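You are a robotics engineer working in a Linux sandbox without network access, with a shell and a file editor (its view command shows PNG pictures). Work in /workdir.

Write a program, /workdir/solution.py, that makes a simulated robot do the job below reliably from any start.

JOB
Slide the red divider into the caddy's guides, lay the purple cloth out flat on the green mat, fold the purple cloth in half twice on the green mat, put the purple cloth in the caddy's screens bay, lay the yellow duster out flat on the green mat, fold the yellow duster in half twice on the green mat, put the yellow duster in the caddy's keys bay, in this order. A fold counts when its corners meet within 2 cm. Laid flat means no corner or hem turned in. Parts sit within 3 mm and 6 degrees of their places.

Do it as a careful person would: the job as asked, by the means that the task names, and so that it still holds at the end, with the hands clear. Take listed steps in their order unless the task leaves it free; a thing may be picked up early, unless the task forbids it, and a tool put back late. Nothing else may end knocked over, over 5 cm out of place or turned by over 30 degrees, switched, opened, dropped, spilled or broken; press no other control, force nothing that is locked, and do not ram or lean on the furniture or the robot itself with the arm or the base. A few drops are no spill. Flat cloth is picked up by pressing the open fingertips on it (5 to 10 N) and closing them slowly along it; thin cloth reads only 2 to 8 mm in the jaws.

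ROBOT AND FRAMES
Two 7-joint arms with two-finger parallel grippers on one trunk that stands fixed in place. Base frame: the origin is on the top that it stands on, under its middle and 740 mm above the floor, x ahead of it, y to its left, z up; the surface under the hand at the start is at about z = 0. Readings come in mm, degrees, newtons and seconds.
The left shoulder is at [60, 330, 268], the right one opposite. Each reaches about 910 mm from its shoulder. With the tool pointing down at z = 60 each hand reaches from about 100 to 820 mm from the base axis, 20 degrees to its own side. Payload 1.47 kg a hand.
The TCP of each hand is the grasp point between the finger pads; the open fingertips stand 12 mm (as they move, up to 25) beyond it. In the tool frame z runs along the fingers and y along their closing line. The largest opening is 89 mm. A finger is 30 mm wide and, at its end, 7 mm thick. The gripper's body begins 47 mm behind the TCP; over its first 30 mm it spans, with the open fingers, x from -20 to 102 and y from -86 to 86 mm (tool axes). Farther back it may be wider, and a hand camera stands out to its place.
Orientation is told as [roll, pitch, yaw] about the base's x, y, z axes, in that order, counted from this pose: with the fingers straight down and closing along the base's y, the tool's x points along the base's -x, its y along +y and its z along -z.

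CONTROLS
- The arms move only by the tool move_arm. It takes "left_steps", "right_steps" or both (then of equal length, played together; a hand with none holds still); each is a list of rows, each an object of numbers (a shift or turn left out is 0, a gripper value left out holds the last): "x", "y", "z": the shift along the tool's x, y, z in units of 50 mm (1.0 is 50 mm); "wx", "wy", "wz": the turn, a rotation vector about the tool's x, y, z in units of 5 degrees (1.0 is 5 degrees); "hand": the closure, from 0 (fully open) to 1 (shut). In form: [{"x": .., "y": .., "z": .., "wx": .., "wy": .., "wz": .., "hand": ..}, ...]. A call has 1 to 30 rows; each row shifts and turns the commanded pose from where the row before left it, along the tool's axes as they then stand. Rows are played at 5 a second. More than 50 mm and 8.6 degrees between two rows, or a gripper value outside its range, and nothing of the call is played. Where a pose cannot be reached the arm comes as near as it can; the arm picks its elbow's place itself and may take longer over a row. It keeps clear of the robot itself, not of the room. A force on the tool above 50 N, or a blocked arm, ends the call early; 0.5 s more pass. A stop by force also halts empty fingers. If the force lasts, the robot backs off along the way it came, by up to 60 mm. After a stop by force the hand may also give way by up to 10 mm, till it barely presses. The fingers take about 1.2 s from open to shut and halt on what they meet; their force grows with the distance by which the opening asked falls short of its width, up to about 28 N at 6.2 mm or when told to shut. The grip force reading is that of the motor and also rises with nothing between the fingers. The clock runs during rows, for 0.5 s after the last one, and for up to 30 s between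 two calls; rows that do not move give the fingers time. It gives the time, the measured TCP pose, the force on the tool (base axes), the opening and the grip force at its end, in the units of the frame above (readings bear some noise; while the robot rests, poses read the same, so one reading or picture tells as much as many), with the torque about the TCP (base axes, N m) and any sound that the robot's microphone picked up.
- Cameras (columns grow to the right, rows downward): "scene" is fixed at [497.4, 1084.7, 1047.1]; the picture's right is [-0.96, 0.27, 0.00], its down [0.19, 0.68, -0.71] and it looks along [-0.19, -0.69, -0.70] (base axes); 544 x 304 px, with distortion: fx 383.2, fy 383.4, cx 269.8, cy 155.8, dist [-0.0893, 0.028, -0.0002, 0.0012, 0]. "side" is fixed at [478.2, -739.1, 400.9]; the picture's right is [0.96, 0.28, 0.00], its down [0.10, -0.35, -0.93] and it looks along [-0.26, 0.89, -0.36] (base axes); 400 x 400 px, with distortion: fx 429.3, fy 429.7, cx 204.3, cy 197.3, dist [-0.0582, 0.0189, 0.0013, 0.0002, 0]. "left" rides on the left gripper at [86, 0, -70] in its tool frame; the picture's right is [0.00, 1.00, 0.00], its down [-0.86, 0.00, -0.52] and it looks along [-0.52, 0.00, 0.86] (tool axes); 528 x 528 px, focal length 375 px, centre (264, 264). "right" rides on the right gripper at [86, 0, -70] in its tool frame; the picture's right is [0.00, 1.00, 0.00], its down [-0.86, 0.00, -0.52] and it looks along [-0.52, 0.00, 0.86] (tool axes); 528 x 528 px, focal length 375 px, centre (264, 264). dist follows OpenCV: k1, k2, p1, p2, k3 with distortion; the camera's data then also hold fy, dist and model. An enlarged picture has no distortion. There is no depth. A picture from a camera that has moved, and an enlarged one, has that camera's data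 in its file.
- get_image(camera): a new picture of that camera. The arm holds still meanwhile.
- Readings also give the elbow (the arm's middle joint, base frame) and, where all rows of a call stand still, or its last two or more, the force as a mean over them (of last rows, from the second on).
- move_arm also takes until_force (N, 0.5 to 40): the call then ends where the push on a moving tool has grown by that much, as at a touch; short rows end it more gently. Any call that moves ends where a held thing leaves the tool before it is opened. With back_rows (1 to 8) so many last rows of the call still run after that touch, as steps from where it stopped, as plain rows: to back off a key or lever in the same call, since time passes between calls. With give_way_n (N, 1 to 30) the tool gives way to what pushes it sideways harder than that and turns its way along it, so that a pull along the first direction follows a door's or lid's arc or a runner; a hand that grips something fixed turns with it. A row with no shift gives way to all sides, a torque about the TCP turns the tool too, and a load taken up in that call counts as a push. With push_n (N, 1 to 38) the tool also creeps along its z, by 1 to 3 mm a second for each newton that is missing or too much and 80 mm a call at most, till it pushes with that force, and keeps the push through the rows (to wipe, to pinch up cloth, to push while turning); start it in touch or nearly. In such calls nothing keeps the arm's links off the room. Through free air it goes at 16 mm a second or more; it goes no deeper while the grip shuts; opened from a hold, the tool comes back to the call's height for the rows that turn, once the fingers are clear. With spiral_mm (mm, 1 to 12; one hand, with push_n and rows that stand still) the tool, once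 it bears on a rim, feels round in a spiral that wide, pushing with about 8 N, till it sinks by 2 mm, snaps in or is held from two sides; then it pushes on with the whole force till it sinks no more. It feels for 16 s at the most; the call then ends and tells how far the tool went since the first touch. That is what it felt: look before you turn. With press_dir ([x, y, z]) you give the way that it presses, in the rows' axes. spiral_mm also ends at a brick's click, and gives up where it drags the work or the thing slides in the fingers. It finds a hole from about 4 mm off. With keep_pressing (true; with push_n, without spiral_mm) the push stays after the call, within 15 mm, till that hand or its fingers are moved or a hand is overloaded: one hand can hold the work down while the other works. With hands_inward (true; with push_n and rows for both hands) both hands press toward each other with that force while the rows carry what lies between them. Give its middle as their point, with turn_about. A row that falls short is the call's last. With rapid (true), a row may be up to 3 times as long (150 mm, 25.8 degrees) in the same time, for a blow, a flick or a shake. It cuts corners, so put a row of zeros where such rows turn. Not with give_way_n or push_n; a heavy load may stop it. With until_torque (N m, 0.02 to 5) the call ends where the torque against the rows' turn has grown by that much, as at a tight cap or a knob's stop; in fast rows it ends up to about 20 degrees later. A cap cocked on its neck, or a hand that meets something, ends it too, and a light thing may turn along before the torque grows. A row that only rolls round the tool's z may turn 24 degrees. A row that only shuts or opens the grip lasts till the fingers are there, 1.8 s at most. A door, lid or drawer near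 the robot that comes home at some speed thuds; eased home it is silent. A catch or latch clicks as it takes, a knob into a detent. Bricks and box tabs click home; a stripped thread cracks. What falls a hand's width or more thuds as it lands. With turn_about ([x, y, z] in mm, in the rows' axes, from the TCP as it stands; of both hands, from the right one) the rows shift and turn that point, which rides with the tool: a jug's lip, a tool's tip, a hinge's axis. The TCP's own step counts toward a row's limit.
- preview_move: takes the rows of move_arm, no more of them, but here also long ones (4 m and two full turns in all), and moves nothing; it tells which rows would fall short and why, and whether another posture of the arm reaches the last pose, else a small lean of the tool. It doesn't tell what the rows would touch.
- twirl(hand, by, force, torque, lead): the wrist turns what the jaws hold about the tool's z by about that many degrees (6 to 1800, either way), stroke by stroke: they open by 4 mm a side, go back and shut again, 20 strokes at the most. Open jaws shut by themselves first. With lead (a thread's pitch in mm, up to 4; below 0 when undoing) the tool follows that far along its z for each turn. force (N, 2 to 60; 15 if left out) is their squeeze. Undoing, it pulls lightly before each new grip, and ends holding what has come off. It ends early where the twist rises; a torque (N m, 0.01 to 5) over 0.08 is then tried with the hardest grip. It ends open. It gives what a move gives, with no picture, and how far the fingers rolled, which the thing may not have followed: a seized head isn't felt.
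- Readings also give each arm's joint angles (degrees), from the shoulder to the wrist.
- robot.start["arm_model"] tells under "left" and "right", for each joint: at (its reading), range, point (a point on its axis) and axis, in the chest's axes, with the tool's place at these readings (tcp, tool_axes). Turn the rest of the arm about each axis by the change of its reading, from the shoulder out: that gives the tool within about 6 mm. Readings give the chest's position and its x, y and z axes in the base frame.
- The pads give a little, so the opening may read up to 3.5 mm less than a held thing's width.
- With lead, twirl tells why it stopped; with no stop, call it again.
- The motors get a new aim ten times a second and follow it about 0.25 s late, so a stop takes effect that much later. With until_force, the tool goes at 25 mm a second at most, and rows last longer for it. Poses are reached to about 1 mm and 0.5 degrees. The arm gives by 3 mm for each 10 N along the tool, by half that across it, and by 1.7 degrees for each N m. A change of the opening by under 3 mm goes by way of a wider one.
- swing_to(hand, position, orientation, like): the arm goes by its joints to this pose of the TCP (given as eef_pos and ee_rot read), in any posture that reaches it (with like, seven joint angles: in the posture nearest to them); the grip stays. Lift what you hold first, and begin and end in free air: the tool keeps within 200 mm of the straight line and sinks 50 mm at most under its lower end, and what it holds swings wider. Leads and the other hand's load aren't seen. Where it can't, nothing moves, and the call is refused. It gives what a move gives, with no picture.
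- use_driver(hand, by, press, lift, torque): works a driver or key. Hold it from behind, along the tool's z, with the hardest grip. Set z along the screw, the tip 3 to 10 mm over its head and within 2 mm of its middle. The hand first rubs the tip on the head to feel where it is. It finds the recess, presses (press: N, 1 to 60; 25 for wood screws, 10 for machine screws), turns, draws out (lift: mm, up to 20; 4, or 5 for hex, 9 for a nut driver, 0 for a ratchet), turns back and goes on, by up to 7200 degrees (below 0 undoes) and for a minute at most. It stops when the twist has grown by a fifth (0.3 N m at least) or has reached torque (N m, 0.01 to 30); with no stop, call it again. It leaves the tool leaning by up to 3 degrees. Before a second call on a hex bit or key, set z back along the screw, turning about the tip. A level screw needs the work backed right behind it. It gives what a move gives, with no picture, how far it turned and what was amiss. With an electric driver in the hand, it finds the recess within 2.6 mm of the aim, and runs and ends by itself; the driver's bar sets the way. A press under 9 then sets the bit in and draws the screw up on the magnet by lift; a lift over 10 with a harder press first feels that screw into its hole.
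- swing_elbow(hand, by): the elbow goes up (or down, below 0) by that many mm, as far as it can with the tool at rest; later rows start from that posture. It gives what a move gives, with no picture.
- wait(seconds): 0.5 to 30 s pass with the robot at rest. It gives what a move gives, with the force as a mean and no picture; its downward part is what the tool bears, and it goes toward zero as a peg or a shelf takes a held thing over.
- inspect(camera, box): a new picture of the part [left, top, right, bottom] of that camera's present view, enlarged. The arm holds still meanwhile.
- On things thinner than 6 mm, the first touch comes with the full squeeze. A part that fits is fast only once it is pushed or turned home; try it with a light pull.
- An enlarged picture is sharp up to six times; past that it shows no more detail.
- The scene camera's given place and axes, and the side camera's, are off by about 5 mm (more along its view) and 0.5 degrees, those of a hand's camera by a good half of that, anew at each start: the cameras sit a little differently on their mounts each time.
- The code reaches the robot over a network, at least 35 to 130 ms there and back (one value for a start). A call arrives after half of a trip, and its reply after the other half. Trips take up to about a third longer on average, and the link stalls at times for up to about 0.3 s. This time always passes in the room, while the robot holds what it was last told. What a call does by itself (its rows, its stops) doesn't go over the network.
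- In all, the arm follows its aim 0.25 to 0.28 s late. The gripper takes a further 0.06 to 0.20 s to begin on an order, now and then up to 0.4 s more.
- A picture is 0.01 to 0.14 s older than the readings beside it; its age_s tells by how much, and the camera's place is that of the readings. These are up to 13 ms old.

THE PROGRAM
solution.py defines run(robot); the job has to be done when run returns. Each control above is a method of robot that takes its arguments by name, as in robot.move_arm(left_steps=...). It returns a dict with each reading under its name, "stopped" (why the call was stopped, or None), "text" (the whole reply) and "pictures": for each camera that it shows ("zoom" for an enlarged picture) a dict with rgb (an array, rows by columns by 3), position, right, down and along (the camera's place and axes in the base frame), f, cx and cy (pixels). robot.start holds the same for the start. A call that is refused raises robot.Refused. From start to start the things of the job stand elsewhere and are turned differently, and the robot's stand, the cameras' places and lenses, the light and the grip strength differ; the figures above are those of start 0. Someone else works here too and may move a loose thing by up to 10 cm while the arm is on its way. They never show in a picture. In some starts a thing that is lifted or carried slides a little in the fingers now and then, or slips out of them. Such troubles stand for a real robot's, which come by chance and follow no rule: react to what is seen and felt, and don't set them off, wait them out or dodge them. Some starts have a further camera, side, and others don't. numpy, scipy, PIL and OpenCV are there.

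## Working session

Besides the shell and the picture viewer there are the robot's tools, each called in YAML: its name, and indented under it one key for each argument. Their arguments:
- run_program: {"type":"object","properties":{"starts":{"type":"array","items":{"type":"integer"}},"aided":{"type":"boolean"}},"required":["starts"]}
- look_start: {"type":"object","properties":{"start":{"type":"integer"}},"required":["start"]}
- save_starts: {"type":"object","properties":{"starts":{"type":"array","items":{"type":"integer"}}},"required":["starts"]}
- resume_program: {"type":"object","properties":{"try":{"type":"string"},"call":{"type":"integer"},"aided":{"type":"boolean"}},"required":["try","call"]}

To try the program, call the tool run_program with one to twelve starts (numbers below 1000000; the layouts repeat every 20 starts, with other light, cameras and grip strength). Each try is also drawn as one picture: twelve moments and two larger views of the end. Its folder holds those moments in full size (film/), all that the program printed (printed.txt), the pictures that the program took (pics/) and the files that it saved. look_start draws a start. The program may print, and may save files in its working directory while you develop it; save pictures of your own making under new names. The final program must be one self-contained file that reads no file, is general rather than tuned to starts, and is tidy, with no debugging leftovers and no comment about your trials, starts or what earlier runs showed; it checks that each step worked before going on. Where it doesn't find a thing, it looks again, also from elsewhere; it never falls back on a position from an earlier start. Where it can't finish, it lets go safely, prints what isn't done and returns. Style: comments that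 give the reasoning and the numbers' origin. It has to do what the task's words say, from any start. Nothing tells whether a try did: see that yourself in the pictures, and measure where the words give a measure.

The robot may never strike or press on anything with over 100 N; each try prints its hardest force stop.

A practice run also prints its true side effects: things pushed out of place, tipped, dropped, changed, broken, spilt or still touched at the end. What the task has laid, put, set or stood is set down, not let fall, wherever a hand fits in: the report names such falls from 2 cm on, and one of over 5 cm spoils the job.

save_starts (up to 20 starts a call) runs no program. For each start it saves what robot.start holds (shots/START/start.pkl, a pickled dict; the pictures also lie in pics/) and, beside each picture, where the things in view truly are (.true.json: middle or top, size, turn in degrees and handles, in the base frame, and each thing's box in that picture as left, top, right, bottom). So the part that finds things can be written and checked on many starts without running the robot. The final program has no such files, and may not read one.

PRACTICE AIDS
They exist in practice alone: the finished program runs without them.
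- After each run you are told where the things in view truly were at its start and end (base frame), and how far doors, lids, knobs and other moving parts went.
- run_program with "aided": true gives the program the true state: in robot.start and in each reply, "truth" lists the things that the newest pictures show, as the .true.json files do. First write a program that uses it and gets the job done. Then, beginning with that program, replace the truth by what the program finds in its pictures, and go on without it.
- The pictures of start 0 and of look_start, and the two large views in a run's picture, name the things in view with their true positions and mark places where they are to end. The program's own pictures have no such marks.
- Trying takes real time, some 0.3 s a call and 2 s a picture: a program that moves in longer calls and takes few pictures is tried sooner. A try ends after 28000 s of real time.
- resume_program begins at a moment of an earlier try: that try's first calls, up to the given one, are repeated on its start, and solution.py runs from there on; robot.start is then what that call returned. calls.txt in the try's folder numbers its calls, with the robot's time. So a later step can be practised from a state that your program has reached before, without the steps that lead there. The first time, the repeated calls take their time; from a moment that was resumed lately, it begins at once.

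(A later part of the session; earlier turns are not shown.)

View /workdir/tmp/all.png

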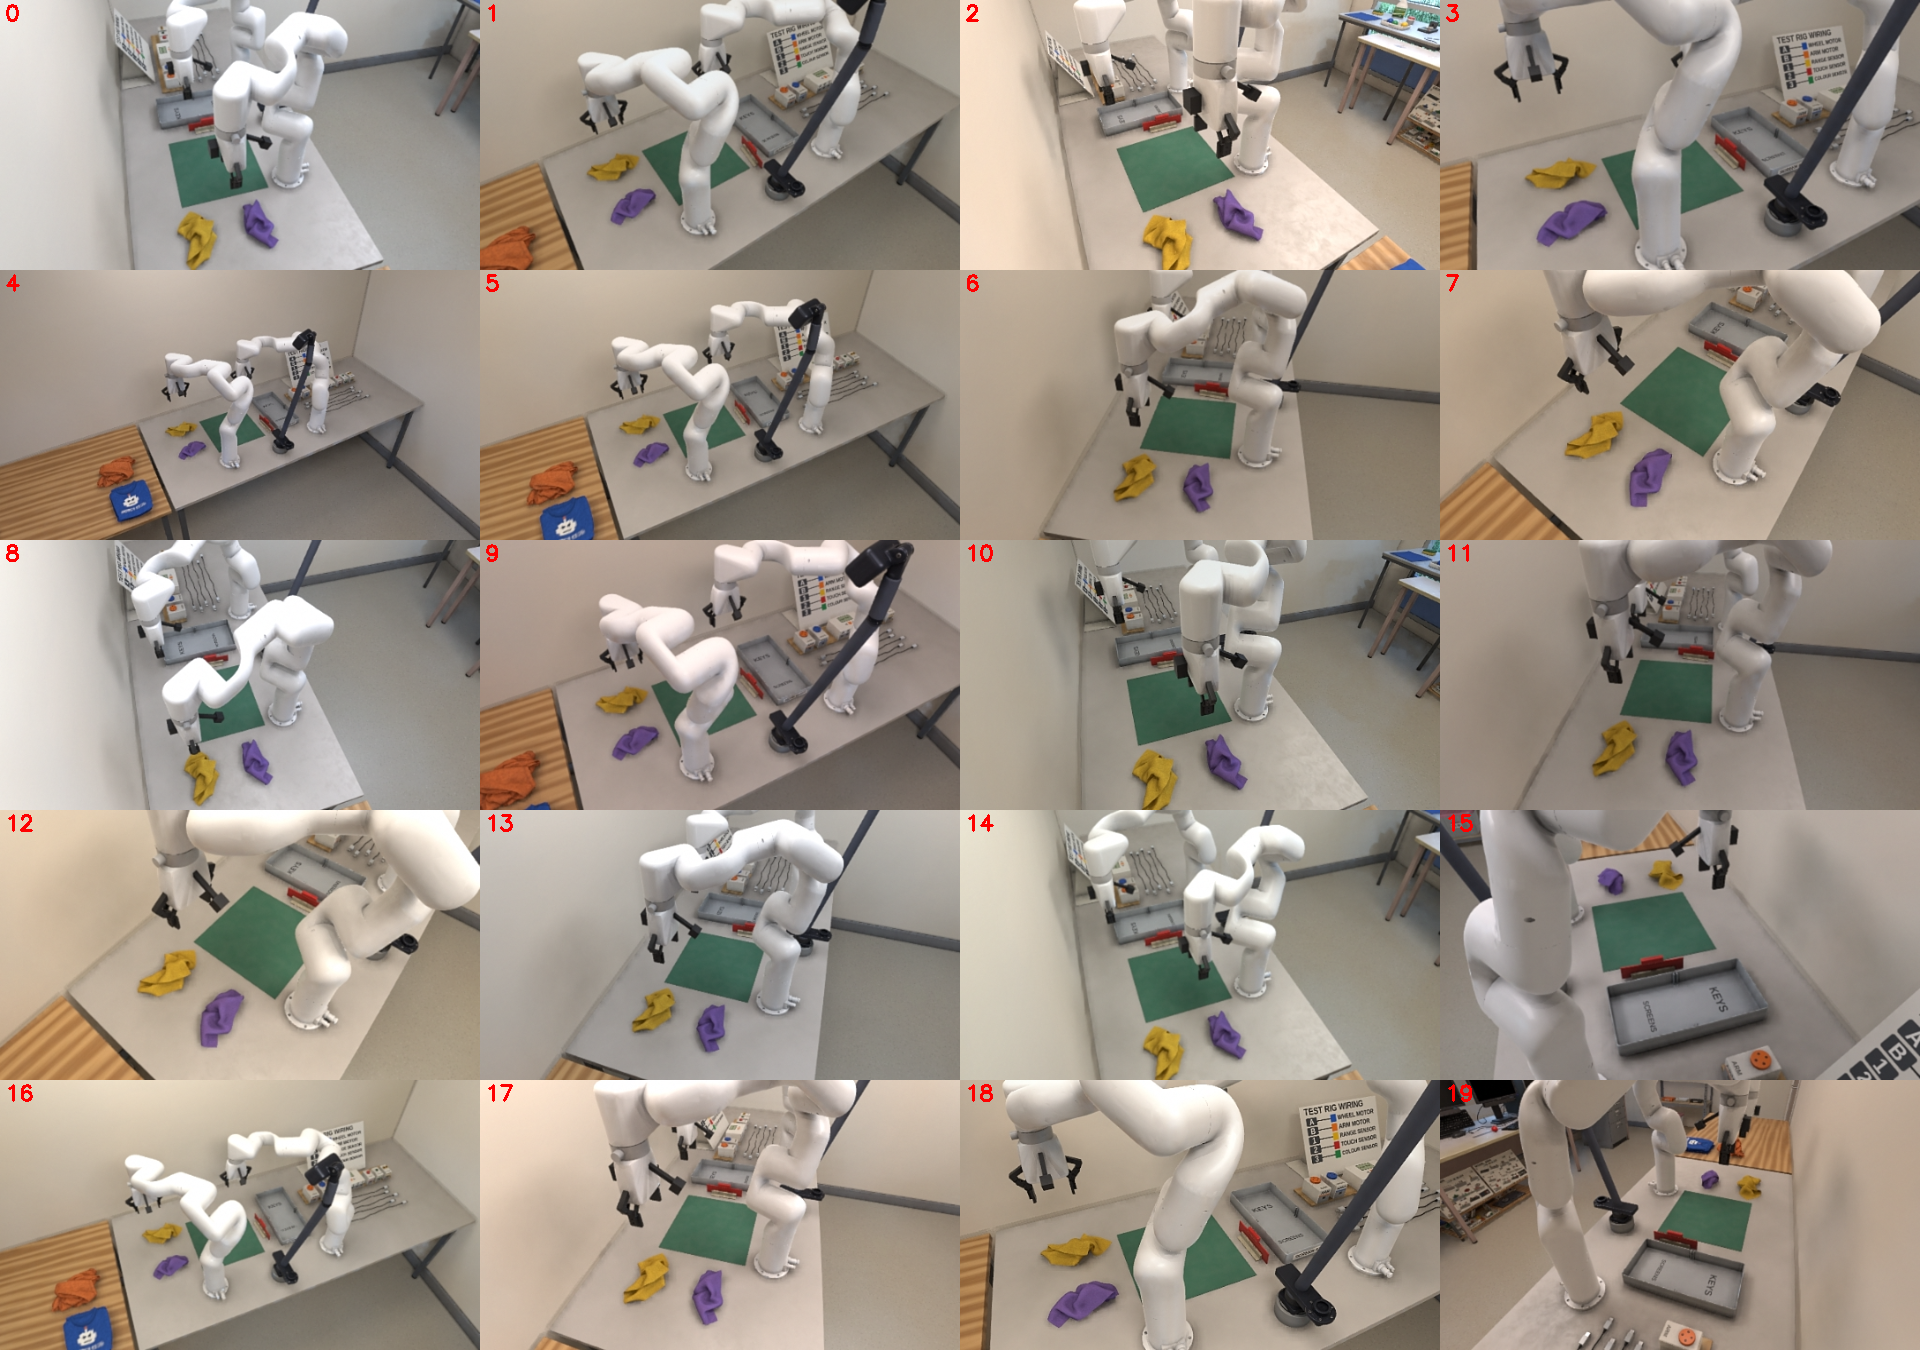

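```bash
cd /workdir; python3 -c "
import pickle,numpy as np,cv2,json,glob
T={}
for i in range(20):
    d={}
    for f in glob.glob(f'shots/{i}/pics/*.true.json'):
        for t in json.load(open(f))['things']: d[t['name']]=t
    for n,t in d.items(): T.setdefault(n,[]).append((i,t))
for n,l in T.items():
    print(n)
    for i,t in l: print('  ',i,{k:v for k,v in t.items() if k not in('name','box','corners')})
" | sed 's/\.0//g'
```

```text
red divider
   0 {'centre': [303, -27, 34], 'size': [172, 12, 58], 'yaw': -1, 'tilt': 0, 'foot_top_z': [5, 63]}
   1 {'centre': [203, -25, 34], 'size': [172, 12, 58], 'yaw': -8, 'tilt': 0, 'foot_top_z': [5, 63]}
   2 {'centre': [270, -32, 34], 'size': [172, 12, 58], 'yaw': -4, 'tilt': 0, 'foot_top_z': [5, 63]}
   3 {'centre': [307, -29, 34], 'size': [172, 12, 58], 'yaw': 1, 'tilt': 0, 'foot_top_z': [5, 63]}
   4 {'centre': [227, -31, 34], 'size': [172, 12, 58], 'yaw': 3, 'tilt': 0, 'foot_top_z': [5, 63]}
   5 {'centre': [286, -30, 34], 'size': [172, 12, 58], 'yaw': -1, 'tilt': 0, 'foot_top_z': [5, 63]}
   6 {'centre': [260, -25, 34], 'size': [172, 12, 58], 'yaw': -7, 'tilt': 0, 'foot_top_z': [5, 63]}
   7 {'centre': [314, -27, 34], 'size': [172, 12, 58], 'yaw': -2, 'tilt': 0, 'foot_top_z': [5, 63]}
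   8 {'centre': [296, -26, 34], 'size': [172, 12, 58], 'yaw': -5, 'tilt': 0, 'foot_top_z': [5, 63]}
   9 {'centre': [292, -31, 34], 'size': [172, 12, 58], 'yaw': 5, 'tilt': 0, 'foot_top_z': [5, 63]}
   10 {'centre': [285, -29, 34], 'size': [172, 12, 58], 'yaw': -6, 'tilt': 0, 'foot_top_z': [5, 63]}
   11 {'centre': [230, -26, 34], 'size': [172, 12, 58], 'yaw': -6, 'tilt': 0, 'foot_top_z': [5, 63]}
   12 {'centre': [273, -20, 34], 'size': [172, 12, 58], 'yaw': 2, 'tilt': 0, 'foot_top_z': [5, 63]}
   13 {'centre': [232, -31, 34], 'size': [172, 12, 58], 'yaw': 3, 'tilt': 0, 'foot_top_z': [5, 63]}
   14 {'centre': [313, -27, 34], 'size': [172, 12, 58], 'yaw': 0, 'tilt': 0, 'foot_top_z': [5, 63]}
   15 {'centre': [282, -28, 34], 'size': [172, 12, 58], 'yaw': -3, 'tilt': 0, 'foot_top_z': [5, 63]}
   16 {'centre': [293, -24, 34], 'size': [172, 12, 58], 'yaw': 4, 'tilt': 0, 'foot_top_z': [5, 63]}
   17 {'centre': [323, -24, 34], 'size': [172, 12, 58], 'yaw': -1, 'tilt': 0, 'foot_top_z': [5, 63]}
   18 {'centre': [259, -27, 34], 'size': [172, 12, 58], 'yaw': 0, 'tilt': 0, 'foot_top_z': [5, 63]}
   19 {'centre': [247, -29, 34], 'size': [172, 12, 58], 'yaw': 1, 'tilt': 0, 'foot_top_z': [5, 63]}
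purple cloth
   0 {'centre': [249, 497, 20], 'top_z': 54, 'own_corners': [[263, 506, 1], [242, 410, 1], [243, 420, 2], [193, 580, 1]], 'lies_open': 0.21}
   1 {'centre': [248, 497, 20], 'top_z': 54, 'own_corners': [[263, 506, 1], [242, 410, 1], [242, 420, 2], [193, 580, 1]], 'lies_open': 0.21}
   2 {'centre': [249, 497, 20], 'top_z': 54, 'own_corners': [[263, 506, 1], [242, 410, 1], [243, 420, 2], [193, 580, 1]], 'lies_open': 0.21}
   3 {'centre': [248, 497, 20], 'top_z': 54, 'own_corners': [[263, 506, 1], [242, 410, 1], [242, 420, 2], [193, 580, 1]], 'lies_open': 0.21}
   4 {'centre': [249, 497, 20], 'top_z': 54, 'own_corners': [[263, 506, 1], [242, 410, 1], [243, 420, 2], [193, 580, 1]], 'lies_open': 0.21}
   5 {'centre': [248, 497, 20], 'top_z': 54, 'own_corners': [[263, 506, 1], [242, 410, 1], [242, 420, 2], [193, 580, 1]], 'lies_open': 0.21}
   6 {'centre': [249, 497, 20], 'top_z': 54, 'own_corners': [[263, 506, 1], [242, 410, 1], [243, 420, 2], [193, 580, 1]], 'lies_open': 0.21}
   7 {'centre': [248, 497, 20], 'top_z': 54, 'own_corners': [[263, 506, 1], [242, 410, 1], [242, 420, 2], [193, 580, 1]], 'lies_open': 0.21}
   8 {'centre': [249, 497, 20], 'top_z': 54, 'own_corners': [[263, 506, 1], [242, 410, 1], [243, 420, 2], [193, 580, 1]], 'lies_open': 0.21}
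   9 {'centre': [249, 497, 20], 'top_z': 54, 'own_corners': [[263, 506, 1], [242, 410, 1], [243, 420, 2], [193, 580, 1]], 'lies_open': 0.21}
   10 {'centre': [248, 497, 20], 'top_z': 54, 'own_corners': [[263, 506, 1], [242, 410, 1], [242, 420, 2], [193, 580, 1]], 'lies_open': 0.21}
   11 {'centre': [249, 497, 20], 'top_z': 54, 'own_corners': [[263, 506, 1], [242, 410, 1], [243, 420, 2], [193, 580, 1]], 'lies_open': 0.21}
   12 {'centre': [249, 497, 20], 'top_z': 54, 'own_corners': [[263, 506, 1], [242, 410, 1], [243, 420, 2], [193, 580, 1]], 'lies_open': 0.21}
   13 {'centre': [249, 497, 20], 'top_z': 54, 'own_corners': [[263, 506, 1], [242, 410, 1], [243, 420, 2], [193, 580, 1]], 'lies_open': 0.21}
   14 {'centre': [249, 497, 20], 'top_z': 54, 'own_corners': [[263, 506, 1], [242, 410, 1], [243, 420, 2], [193, 580, 1]], 'lies_open': 0.21}
   15 {'centre': [249, 497, 20], 'top_z': 54, 'own_corners': [[263, 506, 1], [242, 410, 1], [243, 420, 2], [193, 580, 1]], 'lies_open': 0.21}
   16 {'centre': [248, 497, 20], 'top_z': 54, 'own_corners': [[263, 506, 1], [242, 410, 1], [242, 420, 2], [193, 580, 1]], 'lies_open': 0.21}
   17 {'centre': [249, 497, 20], 'top_z': 54, 'own_corners': [[263, 506, 1], [242, 410, 1], [243, 420, 2], [193, 580, 1]], 'lies_open': 0.21}
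   18 {'centre': [249, 497, 20], 'top_z': 54, 'own_corners': [[263, 506, 1], [242, 410, 1], [243, 420, 2], [193, 580, 1]], 'lies_open': 0.21}
   19 {'centre': [248, 497, 20], 'top_z': 54, 'own_corners': [[263, 506, 1], [242, 410, 1], [242, 420, 2], [193, 580, 1]], 'lies_open': 0.21}
green mat
   0 {'top': [320, 190, 2], 'size': [336, 336], 'yaw': 90}
   1 {'top': [320, 190, 2], 'size': [336, 336], 'yaw': 90}
   2 {'top': [320, 190, 2], 'size': [336, 336], 'yaw': 90}
   3 {'top': [320, 190, 2], 'size': [336, 336], 'yaw': 90}
   4 {'top': [320, 190, 2], 'size': [336, 336], 'yaw': 90}
   5 {'top': [320, 190, 2], 'size': [336, 336], 'yaw': 90}
   6 {'top': [320, 190, 2], 'size': [336, 336], 'yaw': 90}
   7 {'top': [320, 190, 2], 'size': [336, 336], 'yaw': 90}
   8 {'top': [320, 190, 2], 'size': [336, 336], 'yaw': 90}
   9 {'top': [320, 190, 2], 'size': [336, 336], 'yaw': 90}
   10 {'top': [320, 190, 2], 'size': [336, 336], 'yaw': 90}
   11 {'top': [320, 190, 2], 'size': [336, 336], 'yaw': 90}
   12 {'top': [320, 190, 2], 'size': [336, 336], 'yaw': 90}
   13 {'top': [320, 190, 2], 'size': [336, 336], 'yaw': 90}
   14 {'top': [320, 190, 2], 'size': [336, 336], 'yaw': 90}
   15 {'top': [320, 190, 2], 'size': [336, 336], 'yaw': 90}
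   16 {'top': [320, 190, 2], 'size': [336, 336], 'yaw': 90}
   17 {'top': [320, 190, 2], 'size': [336, 336], 'yaw': 90}
   18 {'top': [320, 190, 2], 'size': [336, 336], 'yaw': 90}
   19 {'top': [320, 190, 2], 'size': [336, 336], 'yaw': 90}
caddy's screens bay
   0 {'top': [240, -165, 4], 'size': [172, 168], 'yaw': -90}
   1 {'top': [240, -165, 4], 'size': [172, 168], 'yaw': -90}
   2 {'top': [240, -165, 4], 'size': [172, 168], 'yaw': -90}
   3 {'top': [240, -165, 4], 'size': [172, 168], 'yaw': -90}
   4 {'top': [240, -165, 4], 'size': [172, 168], 'yaw': -90}
   5 {'top': [240, -165, 4], 'size': [172, 168], 'yaw': -90}
   6 {'top': [240, -165, 4], 'size': [172, 168], 'yaw': -90}
   7 {'top': [240, -165, 4], 'size': [172, 168], 'yaw': -90}
   8 {'top': [240, -165, 4], 'size': [172, 168], 'yaw': -90}
   9 {'top': [240, -165, 4], 'size': [172, 168], 'yaw': -90}
   10 {'top': [240, -165, 4], 'size': [172, 168], 'yaw': -90}
   11 {'top': [240, -165, 4], 'size': [172, 168], 'yaw': -90}
   12 {'top': [240, -165, 4], 'size': [172, 168], 'yaw': -90}
   13 {'top': [240, -165, 4], 'size': [172, 168], 'yaw': -90}
   14 {'top': [240, -165, 4], 'size': [172, 168], 'yaw': -90}
   15 {'top': [240, -165, 4], 'size': [172, 168], 'yaw': -90}
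   16 {'top': [240, -165, 4], 'size': [172, 168], 'yaw': -90}
   17 {'top': [240, -165, 4], 'size': [172, 168], 'yaw': -90}
   18 {'top': [240, -165, 4], 'size': [172, 168], 'yaw': -90}
   19 {'top': [240, -165, 4], 'size': [172, 168], 'yaw': -90}
yellow duster
   0 {'centre': [456, 494, 20], 'top_z': 60, 'own_corners': [[497, 484, 1], [463, 382, 1], [393, 466, 38], [493, 584, 1]], 'lies_open': 0.28}
   1 {'centre': [456, 494, 20], 'top_z': 60, 'own_corners': [[497, 484, 1], [463, 382, 1], [393, 466, 38], [493, 584, 1]], 'lies_open': 0.28}
   2 {'centre': [456, 494, 20], 'top_z': 60, 'own_corners': [[497, 484, 1], [463, 382, 1], [393, 466, 38], [493, 584, 1]], 'lies_open': 0.28}
   3 {'centre': [456, 494, 20], 'top_z': 60, 'own_corners': [[497, 484, 1], [463, 382, 1], [393, 466, 38], [493, 584, 1]], 'lies_open': 0.28}
   4 {'centre': [456, 494, 20], 'top_z': 60, 'own_corners': [[497, 484, 1], [463, 382, 1], [393, 466, 38], [493, 584, 1]], 'lies_open': 0.28}
   5 {'centre': [456, 494, 20], 'top_z': 60, 'own_corners': [[497, 484, 1], [463, 382, 1], [393, 466, 38], [493, 584, 1]], 'lies_open': 0.28}
   6 {'centre': [456, 494, 20], 'top_z': 60, 'own_corners': [[497, 484, 1], [463, 382, 1], [393, 466, 38], [493, 584, 1]], 'lies_open': 0.28}
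   7 {'centre': [456, 494, 20], 'top_z': 60, 'own_corners': [[497, 484, 1], [463, 382, 1], [393, 466, 38], [493, 584, 1]], 'lies_open': 0.28}
   8 {'centre': [456, 494, 20], 'top_z': 60, 'own_corners': [[497, 484, 1], [463, 382, 1], [393, 466, 38], [493, 584, 1]], 'lies_open': 0.28}
   9 {'centre': [456, 494, 20], 'top_z': 60, 'own_corners': [[497, 484, 1], [463, 382, 1], [393, 466, 38], [493, 584, 1]], 'lies_open': 0.28}
   10 {'centre': [456, 494, 20], 'top_z': 60, 'own_corners': [[497, 484, 1], [463, 382, 1], [393, 466, 38], [493, 584, 1]], 'lies_open': 0.28}
   11 {'centre': [456, 494, 20], 'top_z': 60, 'own_corners': [[497, 484, 1], [463, 382, 1], [393, 466, 38], [493, 584, 1]], 'lies_open': 0.28}
   12 {'centre': [456, 494, 20], 'top_z': 60, 'own_corners': [[497, 484, 1], [463, 382, 1], [393, 466, 38], [493, 584, 1]], 'lies_open': 0.28}
   13 {'centre': [456, 494, 20], 'top_z': 60, 'own_corners': [[497, 484, 1], [463, 382, 1], [393, 466, 38], [493, 584, 1]], 'lies_open': 0.28}
   14 {'centre': [456, 494, 20], 'top_z': 60, 'own_corners': [[497, 484, 1], [463, 382, 1], [393, 466, 38], [493, 584, 1]], 'lies_open': 0.28}
   15 {'centre': [456, 494, 20], 'top_z': 60, 'own_corners': [[497, 484, 1], [463, 382, 1], [393, 466, 38], [493, 584, 1]], 'lies_open': 0.28}
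   16 {'centre': [456, 494, 20], 'top_z': 60, 'own_corners': [[497, 484, 1], [463, 382, 1], [393, 466, 38], [493, 584, 1]], 'lies_open': 0.28}
   17 {'centre': [456, 494, 20], 'top_z': 60, 'own_corners': [[497, 484, 1], [463, 382, 1], [393, 466, 38], [493, 584, 1]], 'lies_open': 0.28}
   18 {'centre': [456, 494, 20], 'top_z': 60, 'own_corners': [[497, 484, 1], [463, 382, 1], [393, 466, 38], [493, 584, 1]], 'lies_open': 0.28}
   19 {'centre': [456, 494, 20], 'top_z': 60, 'own_corners': [[497, 484, 1], [463, 382, 1], [393, 466, 38], [493, 584, 1]], 'lies_open': 0.28}
caddy's keys bay
   0 {'top': [420, -165, 4], 'size': [172, 168], 'yaw': -90}
   1 {'top': [420, -165, 4], 'size': [172, 168], 'yaw': -90}
   2 {'top': [420, -165, 4], 'size': [172, 168], 'yaw': -90}
   3 {'top': [420, -165, 4], 'size': [172, 168], 'yaw': -90}
   4 {'top': [420, -165, 4], 'size': [172, 168], 'yaw': -90}
   5 {'top': [420, -165, 4], 'size': [172, 168], 'yaw': -90}
   6 {'top': [420, -165, 4], 'size': [172, 168], 'yaw': -90}
   7 {'top': [420, -165, 4], 'size': [172, 168], 'yaw': -90}
   8 {'top': [420, -165, 4], 'size': [172, 168], 'yaw': -90}
   9 {'top': [420, -165, 4], 'size': [172, 168], 'yaw': -90}
   10 {'top': [420, -165, 4], 'size': [172, 168], 'yaw': -90}
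   12 {'top': [420, -165, 4], 'size': [172, 168], 'yaw': -90}
   13 {'top': [420, -165, 4], 'size': [172, 168], 'yaw': -90}
   14 {'top': [420, -165, 4], 'size': [172, 168], 'yaw': -90}
   15 {'top': [420, -165, 4], 'size': [172, 168], 'yaw': -90}
   16 {'top': [420, -165, 4], 'size': [172, 168], 'yaw': -90}
   17 {'top': [420, -165, 4], 'size': [172, 168], 'yaw': -90}
   18 {'top': [420, -165, 4], 'size': [172, 168], 'yaw': -90}
   19 {'top': [420, -165, 4], 'size': [172, 168], 'yaw': -90}
divider stand
   0 {'centre': [303, -27, 11], 'size': [120, 44, 22], 'yaw': -1, 'tilt': 0, 'foot_top_z': [0, 22]}
   1 {'centre': [203, -25, 11], 'size': [120, 44, 22], 'yaw': -8, 'tilt': 0, 'foot_top_z': [0, 22]}
   2 {'centre': [270, -32, 11], 'size': [120, 44, 22], 'yaw': -4, 'tilt': 0, 'foot_top_z': [0, 22]}
   3 {'centre': [307, -29, 11], 'size': [120, 44, 22], 'yaw': 1, 'tilt': 0, 'foot_top_z': [0, 22]}
   4 {'centre': [227, -31, 11], 'size': [120, 44, 22], 'yaw': 3, 'tilt': 0, 'foot_top_z': [0, 22]}
   5 {'centre': [286, -30, 11], 'size': [120, 44, 22], 'yaw': -1, 'tilt': 0, 'foot_top_z': [0, 22]}
   6 {'centre': [260, -25, 11], 'size': [120, 44, 22], 'yaw': -7, 'tilt': 0, 'foot_top_z': [0, 22]}
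   7 {'centre': [314, -27, 11], 'size': [120, 44, 22], 'yaw': -2, 'tilt': 0, 'foot_top_z': [0, 22]}
   8 {'centre': [296, -26, 11], 'size': [120, 44, 22], 'yaw': -5, 'tilt': 0, 'foot_top_z': [0, 22]}
   9 {'centre': [292, -31, 11], 'size': [120, 44, 22], 'yaw': 5, 'tilt': 0, 'foot_top_z': [0, 22]}
   10 {'centre': [285, -29, 11], 'size': [120, 44, 22], 'yaw': -6, 'tilt': 0, 'foot_top_z': [0, 22]}
   11 {'centre': [230, -26, 11], 'size': [120, 44, 22], 'yaw': -6, 'tilt': 0, 'foot_top_z': [0, 22]}
   12 {'centre': [273, -20, 11], 'size': [120, 44, 22], 'yaw': 2, 'tilt': 0, 'foot_top_z': [0, 22]}
   13 {'centre': [232, -31, 11], 'size': [120, 44, 22], 'yaw': 3, 'tilt': 0, 'foot_top_z': [0, 22]}
   14 {'centre': [313, -27, 11], 'size': [120, 44, 22], 'yaw': 0, 'tilt': 0, 'foot_top_z': [0, 22]}
   15 {'centre': [282, -28, 11], 'size': [120, 44, 22], 'yaw': -3, 'tilt': 0, 'foot_top_z': [0, 22]}
   16 {'centre': [293, -24, 11], 'size': [120, 44, 22], 'yaw': 4, 'tilt': 0, 'foot_top_z': [0, 22]}
   17 {'centre': [323, -24, 11], 'size': [120, 44, 22], 'yaw': -1, 'tilt': 0, 'foot_top_z': [0, 22]}
   18 {'centre': [259, -27, 11], 'size': [120, 44, 22], 'yaw': 0, 'tilt': 0, 'foot_top_z': [0, 22]}
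   19 {'centre': [247, -29, 11], 'size': [120, 44, 22], 'yaw': 1, 'tilt': 0, 'foot_top_z': [0, 22]}
cleaning caddy
   0 {'centre': [330, -165, 23], 'size': [180, 360, 45], 'yaw': -90, 'tilt': 0, 'foot_top_z': [0, 45]}
   1 {'centre': [330, -165, 23], 'size': [180, 360, 45], 'yaw': -90, 'tilt': 0, 'foot_top_z': [0, 45]}
   2 {'centre': [330, -165, 23], 'size': [180, 360, 45], 'yaw': -90, 'tilt': 0, 'foot_top_z': [0, 45]}
   3 {'centre': [330, -165, 23], 'size': [180, 360, 45], 'yaw': -90, 'tilt': 0, 'foot_top_z': [0, 45]}
   4 {'centre': [330, -165, 23], 'size': [180, 360, 45], 'yaw': -90, 'tilt': 0, 'foot_top_z': [0, 45]}
   5 {'centre': [330, -165, 23], 'size': [180, 360, 45], 'yaw': -90, 'tilt': 0, 'foot_top_z': [0, 45]}
   6 {'centre': [330, -165, 23], 'size': [180, 360, 45], 'yaw': -90, 'tilt': 0, 'foot_top_z': [0, 45]}
   7 {'centre': [330, -165, 23], 'size': [180, 360, 45], 'yaw': -90, 'tilt': 0, 'foot_top_z': [0, 45]}
   8 {'centre': [330, -165, 23], 'size': [180, 360, 45], 'yaw': -90, 'tilt': 0, 'foot_top_z': [0, 45]}
   9 {'centre': [330, -165, 23], 'size': [180, 360, 45], 'yaw': -90, 'tilt': 0, 'foot_top_z': [0, 45]}
   10 {'centre': [330, -165, 23], 'size': [180, 360, 45], 'yaw': -90, 'tilt': 0, 'foot_top_z': [0, 45]}
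   11 {'centre': [330, -165, 23], 'size': [180, 360, 45], 'yaw': -90, 'tilt': 0, 'foot_top_z': [0, 45]}
   12 {'centre': [330, -165, 23], 'size': [180, 360, 45], 'yaw': -90, 'tilt': 0, 'foot_top_z': [0, 45]}
   13 {'centre': [330, -165, 23], 'size': [180, 360, 45], 'yaw': -90, 'tilt': 0, 'foot_top_z': [0, 45]}
   14 {'centre': [330, -165, 23], 'size': [180, 360, 45], 'yaw': -90, 'tilt': 0, 'foot_top_z': [0, 45]}
   15 {'centre': [330, -165, 23], 'size': [180, 360, 45], 'yaw': -90, 'tilt': 0, 'foot_top_z': [0, 45]}
   16 {'centre': [330, -165, 23], 'size': [180, 360, 45], 'yaw': -90, 'tilt': 0, 'foot_top_z': [0, 45]}
   17 {'centre': [330, -165, 23], 'size': [180, 360, 45], 'yaw': -90, 'tilt': 0, 'foot_top_z': [0, 45]}
   18 {'centre': [330, -165, 23], 'size': [180, 360, 45], 'yaw': -90, 'tilt': 0, 'foot_top_z': [0, 45]}
   19 {'centre': [330, -165, 23], 'size': [180, 360, 45], 'yaw': -90, 'tilt': 0, 'foot_top_z': [0, 45]}
```

```bash
mkdir -p /workdir/dev && cd /workdir && cat > dev/base.py <<'EOF'
import time
import numpy as np
import cv2
from scipy.spatial.transform import Rotation as Rot

DOWN = np.diag([-1.0, 1.0, -1.0])
HANDS = ("left", "right")

def ori(yaw=0.0, pitch=0.0, roll=0.0):
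    return Rot.from_euler("xyz", [roll, pitch, yaw], degrees=True).as_matrix() @ DOWN

def closure(mm):
    return float(np.clip(1 - mm / 89.0, 0, 1))

class Arms:
    def __init__(self, robot):
        self.robot = robot
        self.take(robot.start)
    def take(self, r):
        self.last = r
        self.pos = {h: np.array(r[h + "_eef_pos"], float) for h in HANDS}
        self.rot = {h: ori(*r[h + "_ee_rot"][::-1]) for h in HANDS}
        return r
    def go(self, step=45.0, turn=8.0, rest=0, **kw):
        """kw: left=[(pos, R, opening)], right=..."""
        paths = {h: kw.pop(h) for h in HANDS if h in kw}
        paths = {h: ([p] if isinstance(p, tuple) else p) for h, p in paths.items()}
        cur = {h: (self.pos[h], self.rot[h]) for h in paths}
        rows = {h: [] for h in paths}
        for k in range(max(len(p) for p in paths.values())):
            n = 1; leg = {}
            for h, p in paths.items():
                w = (tuple(p[k]) + (None,) * 3)[:3] if k < len(p) else (None,) * 3
                P = cur[h][0] if w[0] is None else np.array(w[0], float)
                R = cur[h][1] if w[1] is None else w[1]
                rv = Rot.from_matrix(cur[h][1].T @ R).as_rotvec(degrees=True)
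                n = max(n, int(np.ceil(np.linalg.norm(P - cur[h][0]) / step)), int(np.ceil(np.linalg.norm(rv) / turn)))
                leg[h] = (P, R, rv, w[2])
            for h, (P, R, rv, g) in leg.items():
                Rk = cur[h][1]; d = (P - cur[h][0]) / n
                for i in range(n):
                    s = Rk.T @ d / 50; w = rv / n / 5
                    row = dict(zip(("x", "y", "z", "wx", "wy", "wz"), map(float, [*s, *w])))
                    if g is not None: row["hand"] = closure(g)
                    rows[h].append(row)
                    Rk = Rk @ Rot.from_rotvec(rv / n, degrees=True).as_matrix()
                cur[h] = (P, R)
        for h in rows: rows[h] += [{"x": 0.0}] * rest
        n = len(next(iter(rows.values())))
        for i in range(0, n, 30):
            t0 = time.time()
            r = self.take(self.robot.move_arm(**{h + "_steps": rows[h][i:i + 30] for h in rows}, **kw))
            print("move", min(30, n - i), "rows  t=%.1f real=%.1f" % (r["t"], time.time() - t0), *["%s %s %s F%s o%s g%s" % (h[0], r[h + "_eef_pos"], r[h + "_ee_rot"], r[h + "_contact_force"], r[h + "_opening"], r[h + "_grip_force"]) for h in rows], r["stopped"] or "")
            if r["stopped"]: break
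        return r

import pickle
_n = [0]
def keep(r, tag=""):
    d = {k: v for k, v in r.items()}
    pickle.dump(d, open("k%03d_%s.pkl" % (_n[0], tag), "wb")); _n[0] += 1
    return r
def truth(r, name):
    t = r.get("truth")
    if t is None: return None
    if isinstance(t, dict): t = t.get("things", t)
    for x in t:
        if x["name"] == name: return x
EOF
cat > dev/e1.py <<'EOF'
def run(robot):
    import os
    print(os.getcwd())
    A = Arms(robot)
    print(robot.start.get("truth"))
    r = A.go(left=([330, 497, 220], ori(0, 25)), right=([400, -110, 260], ori(0, 25)))
    print(r["text"]); print(r.keys(), list(r["pictures"]))
    t0=time.time(); keep(robot.get_image(camera="left"), "purple"); print(time.time()-t0)
    t0=time.time(); r=keep(robot.inspect(camera="left", box=[110, 90, 420, 400]), "purplez"); print(time.time()-t0)
    print(r["text"]); print({k: (v.shape if k=="rgb" else v) for k,v in r["pictures"]["zoom"].items()})
    keep(robot.get_image(camera="right"), "caddy")
    A.go(left=([510, 497, 220], ori(0, 20)), right=([380, -110, 140], ori(0, 15)))
    keep(robot.get_image(camera="left"), "yellow")
    keep(robot.inspect(camera="left", box=[90, 70, 440, 420]), "yellowz")
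    keep(robot.get_image(camera="right"), "caddy")
    r=A.go(right=([330, -130, 150], ori(90, 10)))
    print(r["text"])
    keep(robot.get_image(camera="right"), "caddy")
    keep(robot.inspect(camera="side", box=[150, 200, 290, 340]), "side")
EOF
cat dev/base.py dev/e1.py > solution.py
```

```text
(no output)
```

run_program:
  starts: [0]
  aided: true

```text
start 0: the program ran to its end; ended at 8 s after 11 calls; force stops 0; side effects: none; picture: runs/002_start0/film.png
truly, at the start (base frame, mm): red divider middle [303.0, -27.0, 34.0], turned -1.0 degrees; purple cloth middle [249.0, 497.0, 20.0], its own corners [[263.0, 506.0, 1.0], [242.0, 410.0, 1.0], [243.0, 420.0, 2.0], [193.0, 580.0, 1.0]], 21% lying open; green mat top [320.0, 190.0, 2.0], turned 90.0 degrees; caddy's screens bay top [240.0, -165.0, 4.0], turned -90.0 degrees; yellow duster middle [456.0, 494.0, 20.0], its own corners [[497.0, 484.0, 1.0], [463.0, 382.0, 1.0], [393.0, 466.0, 38.0], [493.0, 584.0, 1.0]], 28% lying open; caddy's keys bay top [420.0, -165.0, 4.0], turned -90.0 degrees; divider stand middle [303.0, -27.0, 11.0], turned -1.0 degrees; cleaning caddy middle [330.0, -165.0, 23.0], turned -90.0 degrees
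truly, at the end (base frame, mm): red divider middle [303.0, -27.0, 34.0], turned -1.0 degrees; purple cloth middle [249.0, 497.0, 20.0], its own corners [[263.0, 506.0, 1.0], [242.0, 410.0, 1.0], [243.0, 420.0, 2.0], [193.0, 580.0, 1.0]], 21% lying open; green mat top [320.0, 190.0, 2.0], turned 90.0 degrees; caddy's screens bay top [240.0, -165.0, 4.0], turned -90.0 degrees; yellow duster middle [456.0, 494.0, 20.0], its own corners [[497.0, 484.0, 1.0], [463.0, 382.0, 1.0], [393.0, 466.0, 38.0], [493.0, 584.0, 1.0]], 28% lying open; caddy's keys bay top [420.0, -165.0, 4.0], turned -90.0 degrees; cleaning caddy middle [330.0, -165.0, 23.0], turned -90.0 degrees; divider stand middle [303.0, -27.0, 11.0], turned -1.0 degrees; lead plug middle [260.0, -408.0, 7.0], turned 0.0 degrees; lead plug middle [296.0, -428.0, 7.0], turned 0.0 degrees; lead plug middle [188.0, -398.0, 7.0], turned 0.0 degrees; lead plug middle [224.0, -448.0, 7.0], turned 0.0 degrees; lead plug middle [152.0, -458.0, 7.0], turned 0.0 degrees
pening: 88.9
left_grip_force: 0.0
left_joint angles: [-50.2, -10.4, 24.8, 127.6, -6.6, 84.5, 155.3]
left_elbow: [73.9, 311.4, 565.8]
right_eef_pos: [399.9, -107.6, 260.5]
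right_ee_rot: [0.2, 25.1, -0.1]
right_contact_force: [0.9, -0.5, 0.6]
right_ft_torque: [-0.03, -0.02, 0.01]
right_opening: 88.9
right_grip_force: 0.1
right_joint angles: [30.6, 5.0, -4.4, 104.6, 11.4, 93.0, -155.4]
right_elbow: [130.9, -295.8, 557.5]
left joints allow a turn about the tool's z of: [330.0, -20.0]
right joints allow a turn about the tool's z of: [330.0, -20.0]
chest position: [-0.1, 0.0, 267.9]
chest axes: [[1.0, -0.0001, 0.0], [0.0001, 1.0, 0.0], [0.0, 0.0, 1.0]]
dict_keys(['stopped', 'text', 't', 'left_eef_pos', 'left_ee_rot', 'left_contact_force', 'left_ft_torque', 'left_opening', 'left_grip_force', 'left_joint angles', 'left_elbow', 'right_eef_pos', 'right_ee_rot', 'right_contact_force', 'right_ft_torque', 'right_opening', 'right_grip_force', 'right_joint angles', 'right_elbow', "left joints allow a turn about the tool's z of", "right joints allow a turn about the tool's z of", 'chest position', 'chest axes', 'truth', 'pictures']) []
0.6462154388427734
0.4801058769226074
1.70 times; it has an f, cx and cy of its own
{'position': array([284.2, 497.1, 319. ]), 'right': array([-0.    ,  1.    , -0.0025]), 'down': array([9.943e-01, 3.000e-04, 1.072e-01]), 'along': array([ 0.1072, -0.0025, -0.9943]), 'f': 638.4, 'cx': 262.3, 'cy': 296.4, 'age_s': 0.024, 'rgb': (528, 528, 3)}
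move 4 rows  t=3.1 real=1.0 l [506.8, 497.1, 217.1] [0.1, 20.1, 0.1] F[-1.0, 0.6, -1.0] o88.9 g0.1 r [381.6, -111.3, 139.2] [0.0, 15.1, 0.1] F[0.0, 0.0, 0.3] o88.9 g0.1 
move 12 rows  t=8.3 real=2.8 r [328.7, -130.6, 150.7] [-0.1, 10.0, 90.1] F[-0.3, -0.2, -0.3] o88.9 g0.0 
t: 8.3
left_eef_pos: [506.7, 497.3, 217.2]
left_ee_rot: [0.2, 20.1, 0.1]
left_contact_force: [0.5, 0.9, -0.2]
left_ft_torque: [-0.02, -0.01, 0.01]
left_opening: 88.9
left_grip_force: 0.1
left_joint angles: [-40.9, 19.6, 27.7, 94.2, -13.5, 88.3, 169.9]
left_elbow: [182.9, 406.0, 531.7]
right_eef_pos: [328.7, -130.6, 150.7]
right_ee_rot: [-0.1, 10.0, 90.1]
right_contact_force: [-0.3, -0.2, -0.3]
right_ft_torque: [-0.04, 0.02, -0.05]
right_opening: 88.9
right_grip_force: 0.0
right_joint angles: [-46.8, 79.5, 111.6, 138.1, -66.2, 106.1, -175.4]
right_elbow: [289.0, -505.2, 342.4]
right joints allow a turn about the tool's z of: [360.0, 0.0]
chest position: [-0.1, 0.0, 267.9]
chest axes: [[1.0, 0.0, 0.0], [0.0, 1.0, 0.0], [0.0, 0.0, 1.0]]
```

```bash
cd /workdir; ls -R runs/002_start0; cat runs/002_start0/calls.txt; head -c 3000 runs/002_start0/printed.txt
```

```text
runs/002_start0:
calls.txt
film
film.png
k000_purple.pkl
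k001_purplez.pkl
k002_caddy.pkl
k003_yellow.pkl
k004_yellowz.pkl
k005_caddy.pkl
k006_caddy.pkl
k007_side.pkl
pics
printed.txt
solution.py

runs/002_start0/film:
00_0s.png
01_0s.png
02_0s.png
03_8s.png
04_8s.png
05_8s.png
06_8s.png
07_8s.png
08_8s.png
09_8s.png
10_8s.png
11_8s.png

runs/002_start0/pics:
000_left.json
000_left.png
000_right.json
000_right.png
000_scene.json
000_scene.png
000_side.json
000_side.png
002_left.json
002_left.png
003_zoom.json
003_zoom.png
004_right.json
004_right.png
006_left.json
006_left.png
007_zoom.json
007_zoom.png
008_right.json
008_right.png
011_right.json
011_right.png
012_zoom.json
012_zoom.png
1 1.4 s move_arm
2 1.4 s get_image
3 1.5 s inspect
4 1.6 s get_image
5 3.1 s move_arm
6 3.2 s get_image
7 3.3 s inspect
8 3.4 s get_image
9 8.3 s move_arm
10 8.3 s get_image
11 8.4 s inspect
/workdir/runs/002_start0
[{'name': 'red divider', 'centre': [303.0, -27.0, 34.0], 'size': [172.0, 12.0, 58.0], 'yaw': -1.0, 'tilt': 0, 'foot_top_z': [5.0, 63.0]}, {'name': 'purple cloth', 'centre': [249.0, 497.0, 20.0], 'corners': [[193.0, 580.0, 1.0], [224.0, 420.0, 24.0], [275.0, 422.0, 5.0], [233.0, 602.0, 3.0]], 'top_z': 54.0, 'own_corners': [[263.0, 506.0, 1.0], [242.0, 410.0, 1.0], [243.0, 420.0, 2.0], [193.0, 580.0, 1.0]], 'lies_open': 0.21}, {'name': 'green mat', 'top': [320.0, 190.0, 2.0], 'size': [336.0, 336.0], 'yaw': 90.0}, {'name': "caddy's screens bay", 'top': [240.0, -165.0, 4.0], 'size': [172.0, 168.0], 'yaw': -90.0}, {'name': 'yellow duster', 'centre': [456.0, 494.0, 20.0], 'corners': [[434.0, 576.0, 3.0], [444.0, 396.0, 1.0], [508.0, 423.0, 1.0], [494.0, 608.0, 1.0]], 'top_z': 60.0, 'own_corners': [[497.0, 484.0, 1.0], [463.0, 382.0, 1.0], [393.0, 466.0, 38.0], [493.0, 584.0, 1.0]], 'lies_open': 0.28}, {'name': "caddy's keys bay", 'top': [420.0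, -165.0, 4.0], 'size': [172.0, 168.0], 'yaw': -90.0}, {'name': 'divider stand', 'centre': [303.0, -27.0, 11.0], 'size': [120.0, 44.0, 22.0], 'yaw': -1.0, 'tilt': 0, 'foot_top_z': [0.0, 22.0]}, {'name': 'cleaning caddy', 'centre': [330.0, -165.0, 23.0], 'size': [180.0, 360.0, 45.0], 'yaw': -90.0, 'tilt': 0, 'foot_top_z': [0.0, 45.0]}]
move 4 rows  t=1.4 real=0.8 l [333.1, 496.6, 219.5] [0.0, 25.0, 0.0] F[0.7, 0.2, 0.7] o88.9 g0.0 r [399.9, -107.6, 260.5] [0.2, 25.1, -0.1] F[0.9, -0.5, 0.6] o88.9 g0.1 
t: 1.4
left_eef_pos: [333.1, 496.6, 219.5]
left_ee_rot: [0.0, 25.0, 0.0]
left_contact_force: [0.7, 0.2, 0.7]
left_ft_torque: [0.05, 0.02, 0.01]
left_opening: 88.9
left_grip_force: 0.0
left_joint angles: [-50.2, -10.4, 24.8, 127.6, -6.6, 84.5, 155.3]
left_elbow: [73.9, 311.4, 565.8]
right_eef_pos: [399.9, -107.6, 260.5]
right_ee_rot: [0.2, 25.1, -0.1]
right_contact_force: [0.9, -0.5, 0.6]
right_ft_torque: [-0.03, -0.02, 0.01]
right_opening: 88.9
right_grip_force: 0.1
right_joint angles: [30.6, 5.0, -4.4, 104.6, 11.4, 93.0, -155.4]
right_elbow: [130.9, -295.8, 557.5]
left joints allow a turn about the tool's z of: [330.0, -20.0]
right joints allow a turn about the tool's z of: [330.0, -20.0]
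chest position: [-0.1, 0.0, 267.9]
chest axes: [[1.0, -0.0001, 0.0], [0.0001, 1.0, 0.0], [0.0, 0.0, 1.0]]
dict_keys(['stopped', 'text', 't', 'left_eef_pos', 'left_ee_rot', 'left_contact_force', 'left_ft_torque', 'left_opening', 'left_grip_force', 'left_joint angles', 'left_elbow', 'right_eef_pos', 'right_ee_rot', 'right_contact_force', 'right_ft_torque', 'right_opening', 'right_grip_force', 'right_joint angles', 'right_elbow', "left joints allow a turn about the tool's z of", "right joints allow a turn about the tool's z of", 'chest position', 'chest axes', 'truth', 'pictures']) []
0.6462154388427734
0.4801058769226074
1.70 times; it has an f, cx and cy of its own
{'position': array([284.2, 497.1, 319. ]), 'right': array([-0.    ,  1.    , -0.0025]), 'down': array([9.943e-01, 3.000e-04, 1.072e-01]), 'along'
```

View /workdir/runs/002_start0/film.png

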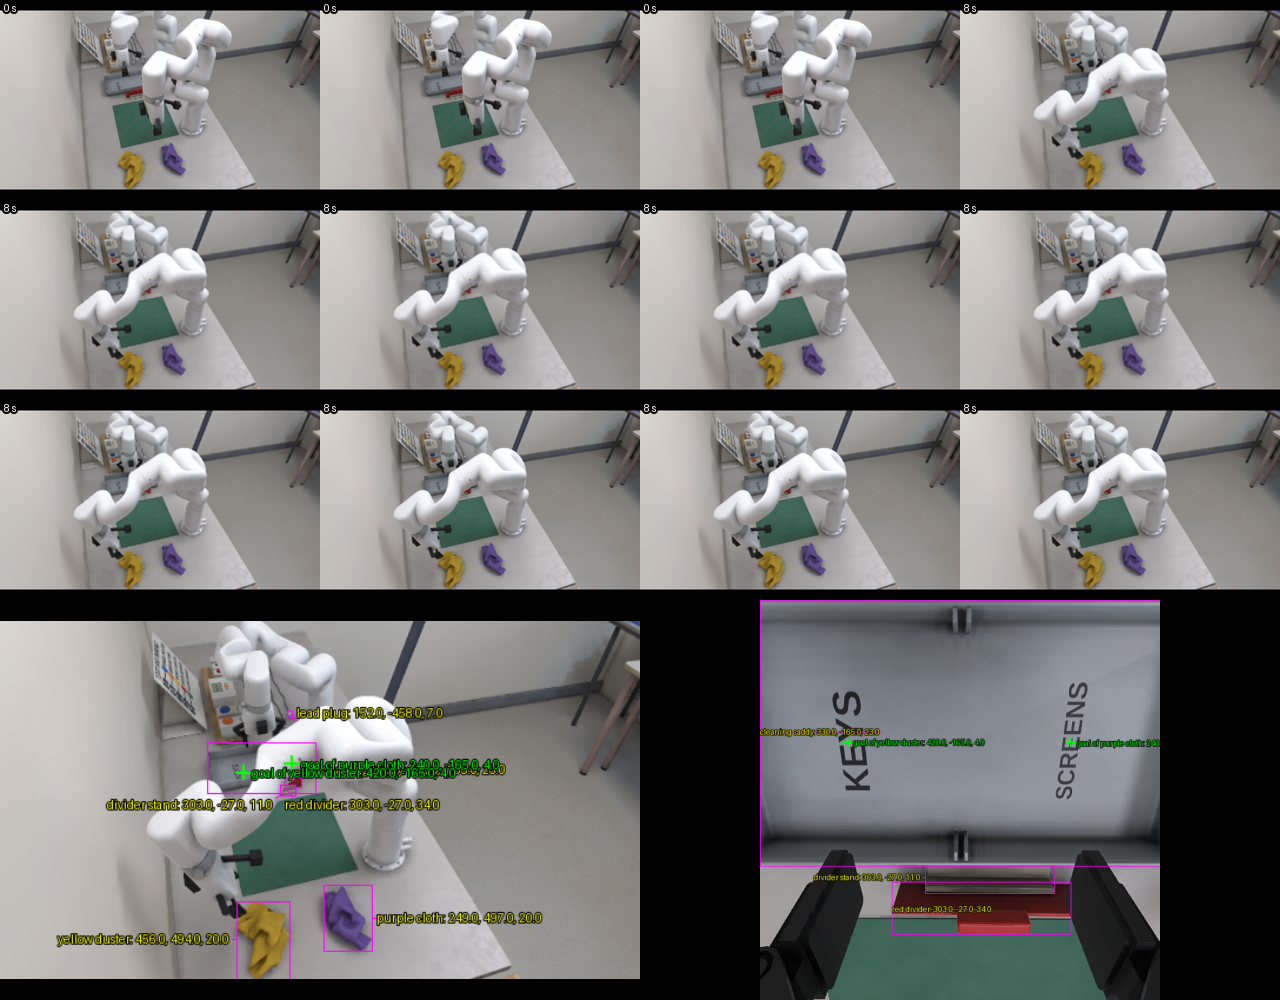

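```bash
cd /workdir; cat > dev/mont.py <<'EOF'
import sys, cv2, numpy as np, os
def mont(ims, cols, size=None, labels=None):
    out=[]
    h=size or max(i.shape[0] for i in ims)
    ims=[cv2.resize(i,(int(i.shape[1]*h/i.shape[0]),h),interpolation=cv2.INTER_AREA if h<i.shape[0] else cv2.INTER_CUBIC) for i in ims]
    w=max(i.shape[1] for i in ims)
    for k,i in enumerate(ims):
        if i.ndim==2: i=cv2.cvtColor(i,cv2.COLOR_GRAY2BGR)
        c=np.zeros((h,w,3),np.uint8); c[:,:i.shape[1]]=i
        if labels: cv2.putText(c,labels[k],(4,16),0,0.5,(0,0,0),3); cv2.putText(c,labels[k],(4,16),0,0.5,(255,255,255),1)
        out.append(c)
    while len(out)%cols: out.append(np.zeros((h,w,3),np.uint8))
    return np.vstack([np.hstack(out[i:i+cols]) for i in range(0,len(out),cols)])
if __name__=="__main__":
    o,cols,size=sys.argv[1],int(sys.argv[2]),int(sys.argv[3])
    fs=sys.argv[4:]
    cv2.imwrite(o,mont([cv2.imread(f) for f in fs],cols,size,[os.path.basename(f)[:-4] for f in fs]))
EOF
python3 dev/mont.py tmp/m.png 3 528 runs/002_start0/pics/{003_zoom,007_zoom,004_right,008_right,011_right,012_zoom}.png
```

```text
(no output)
```

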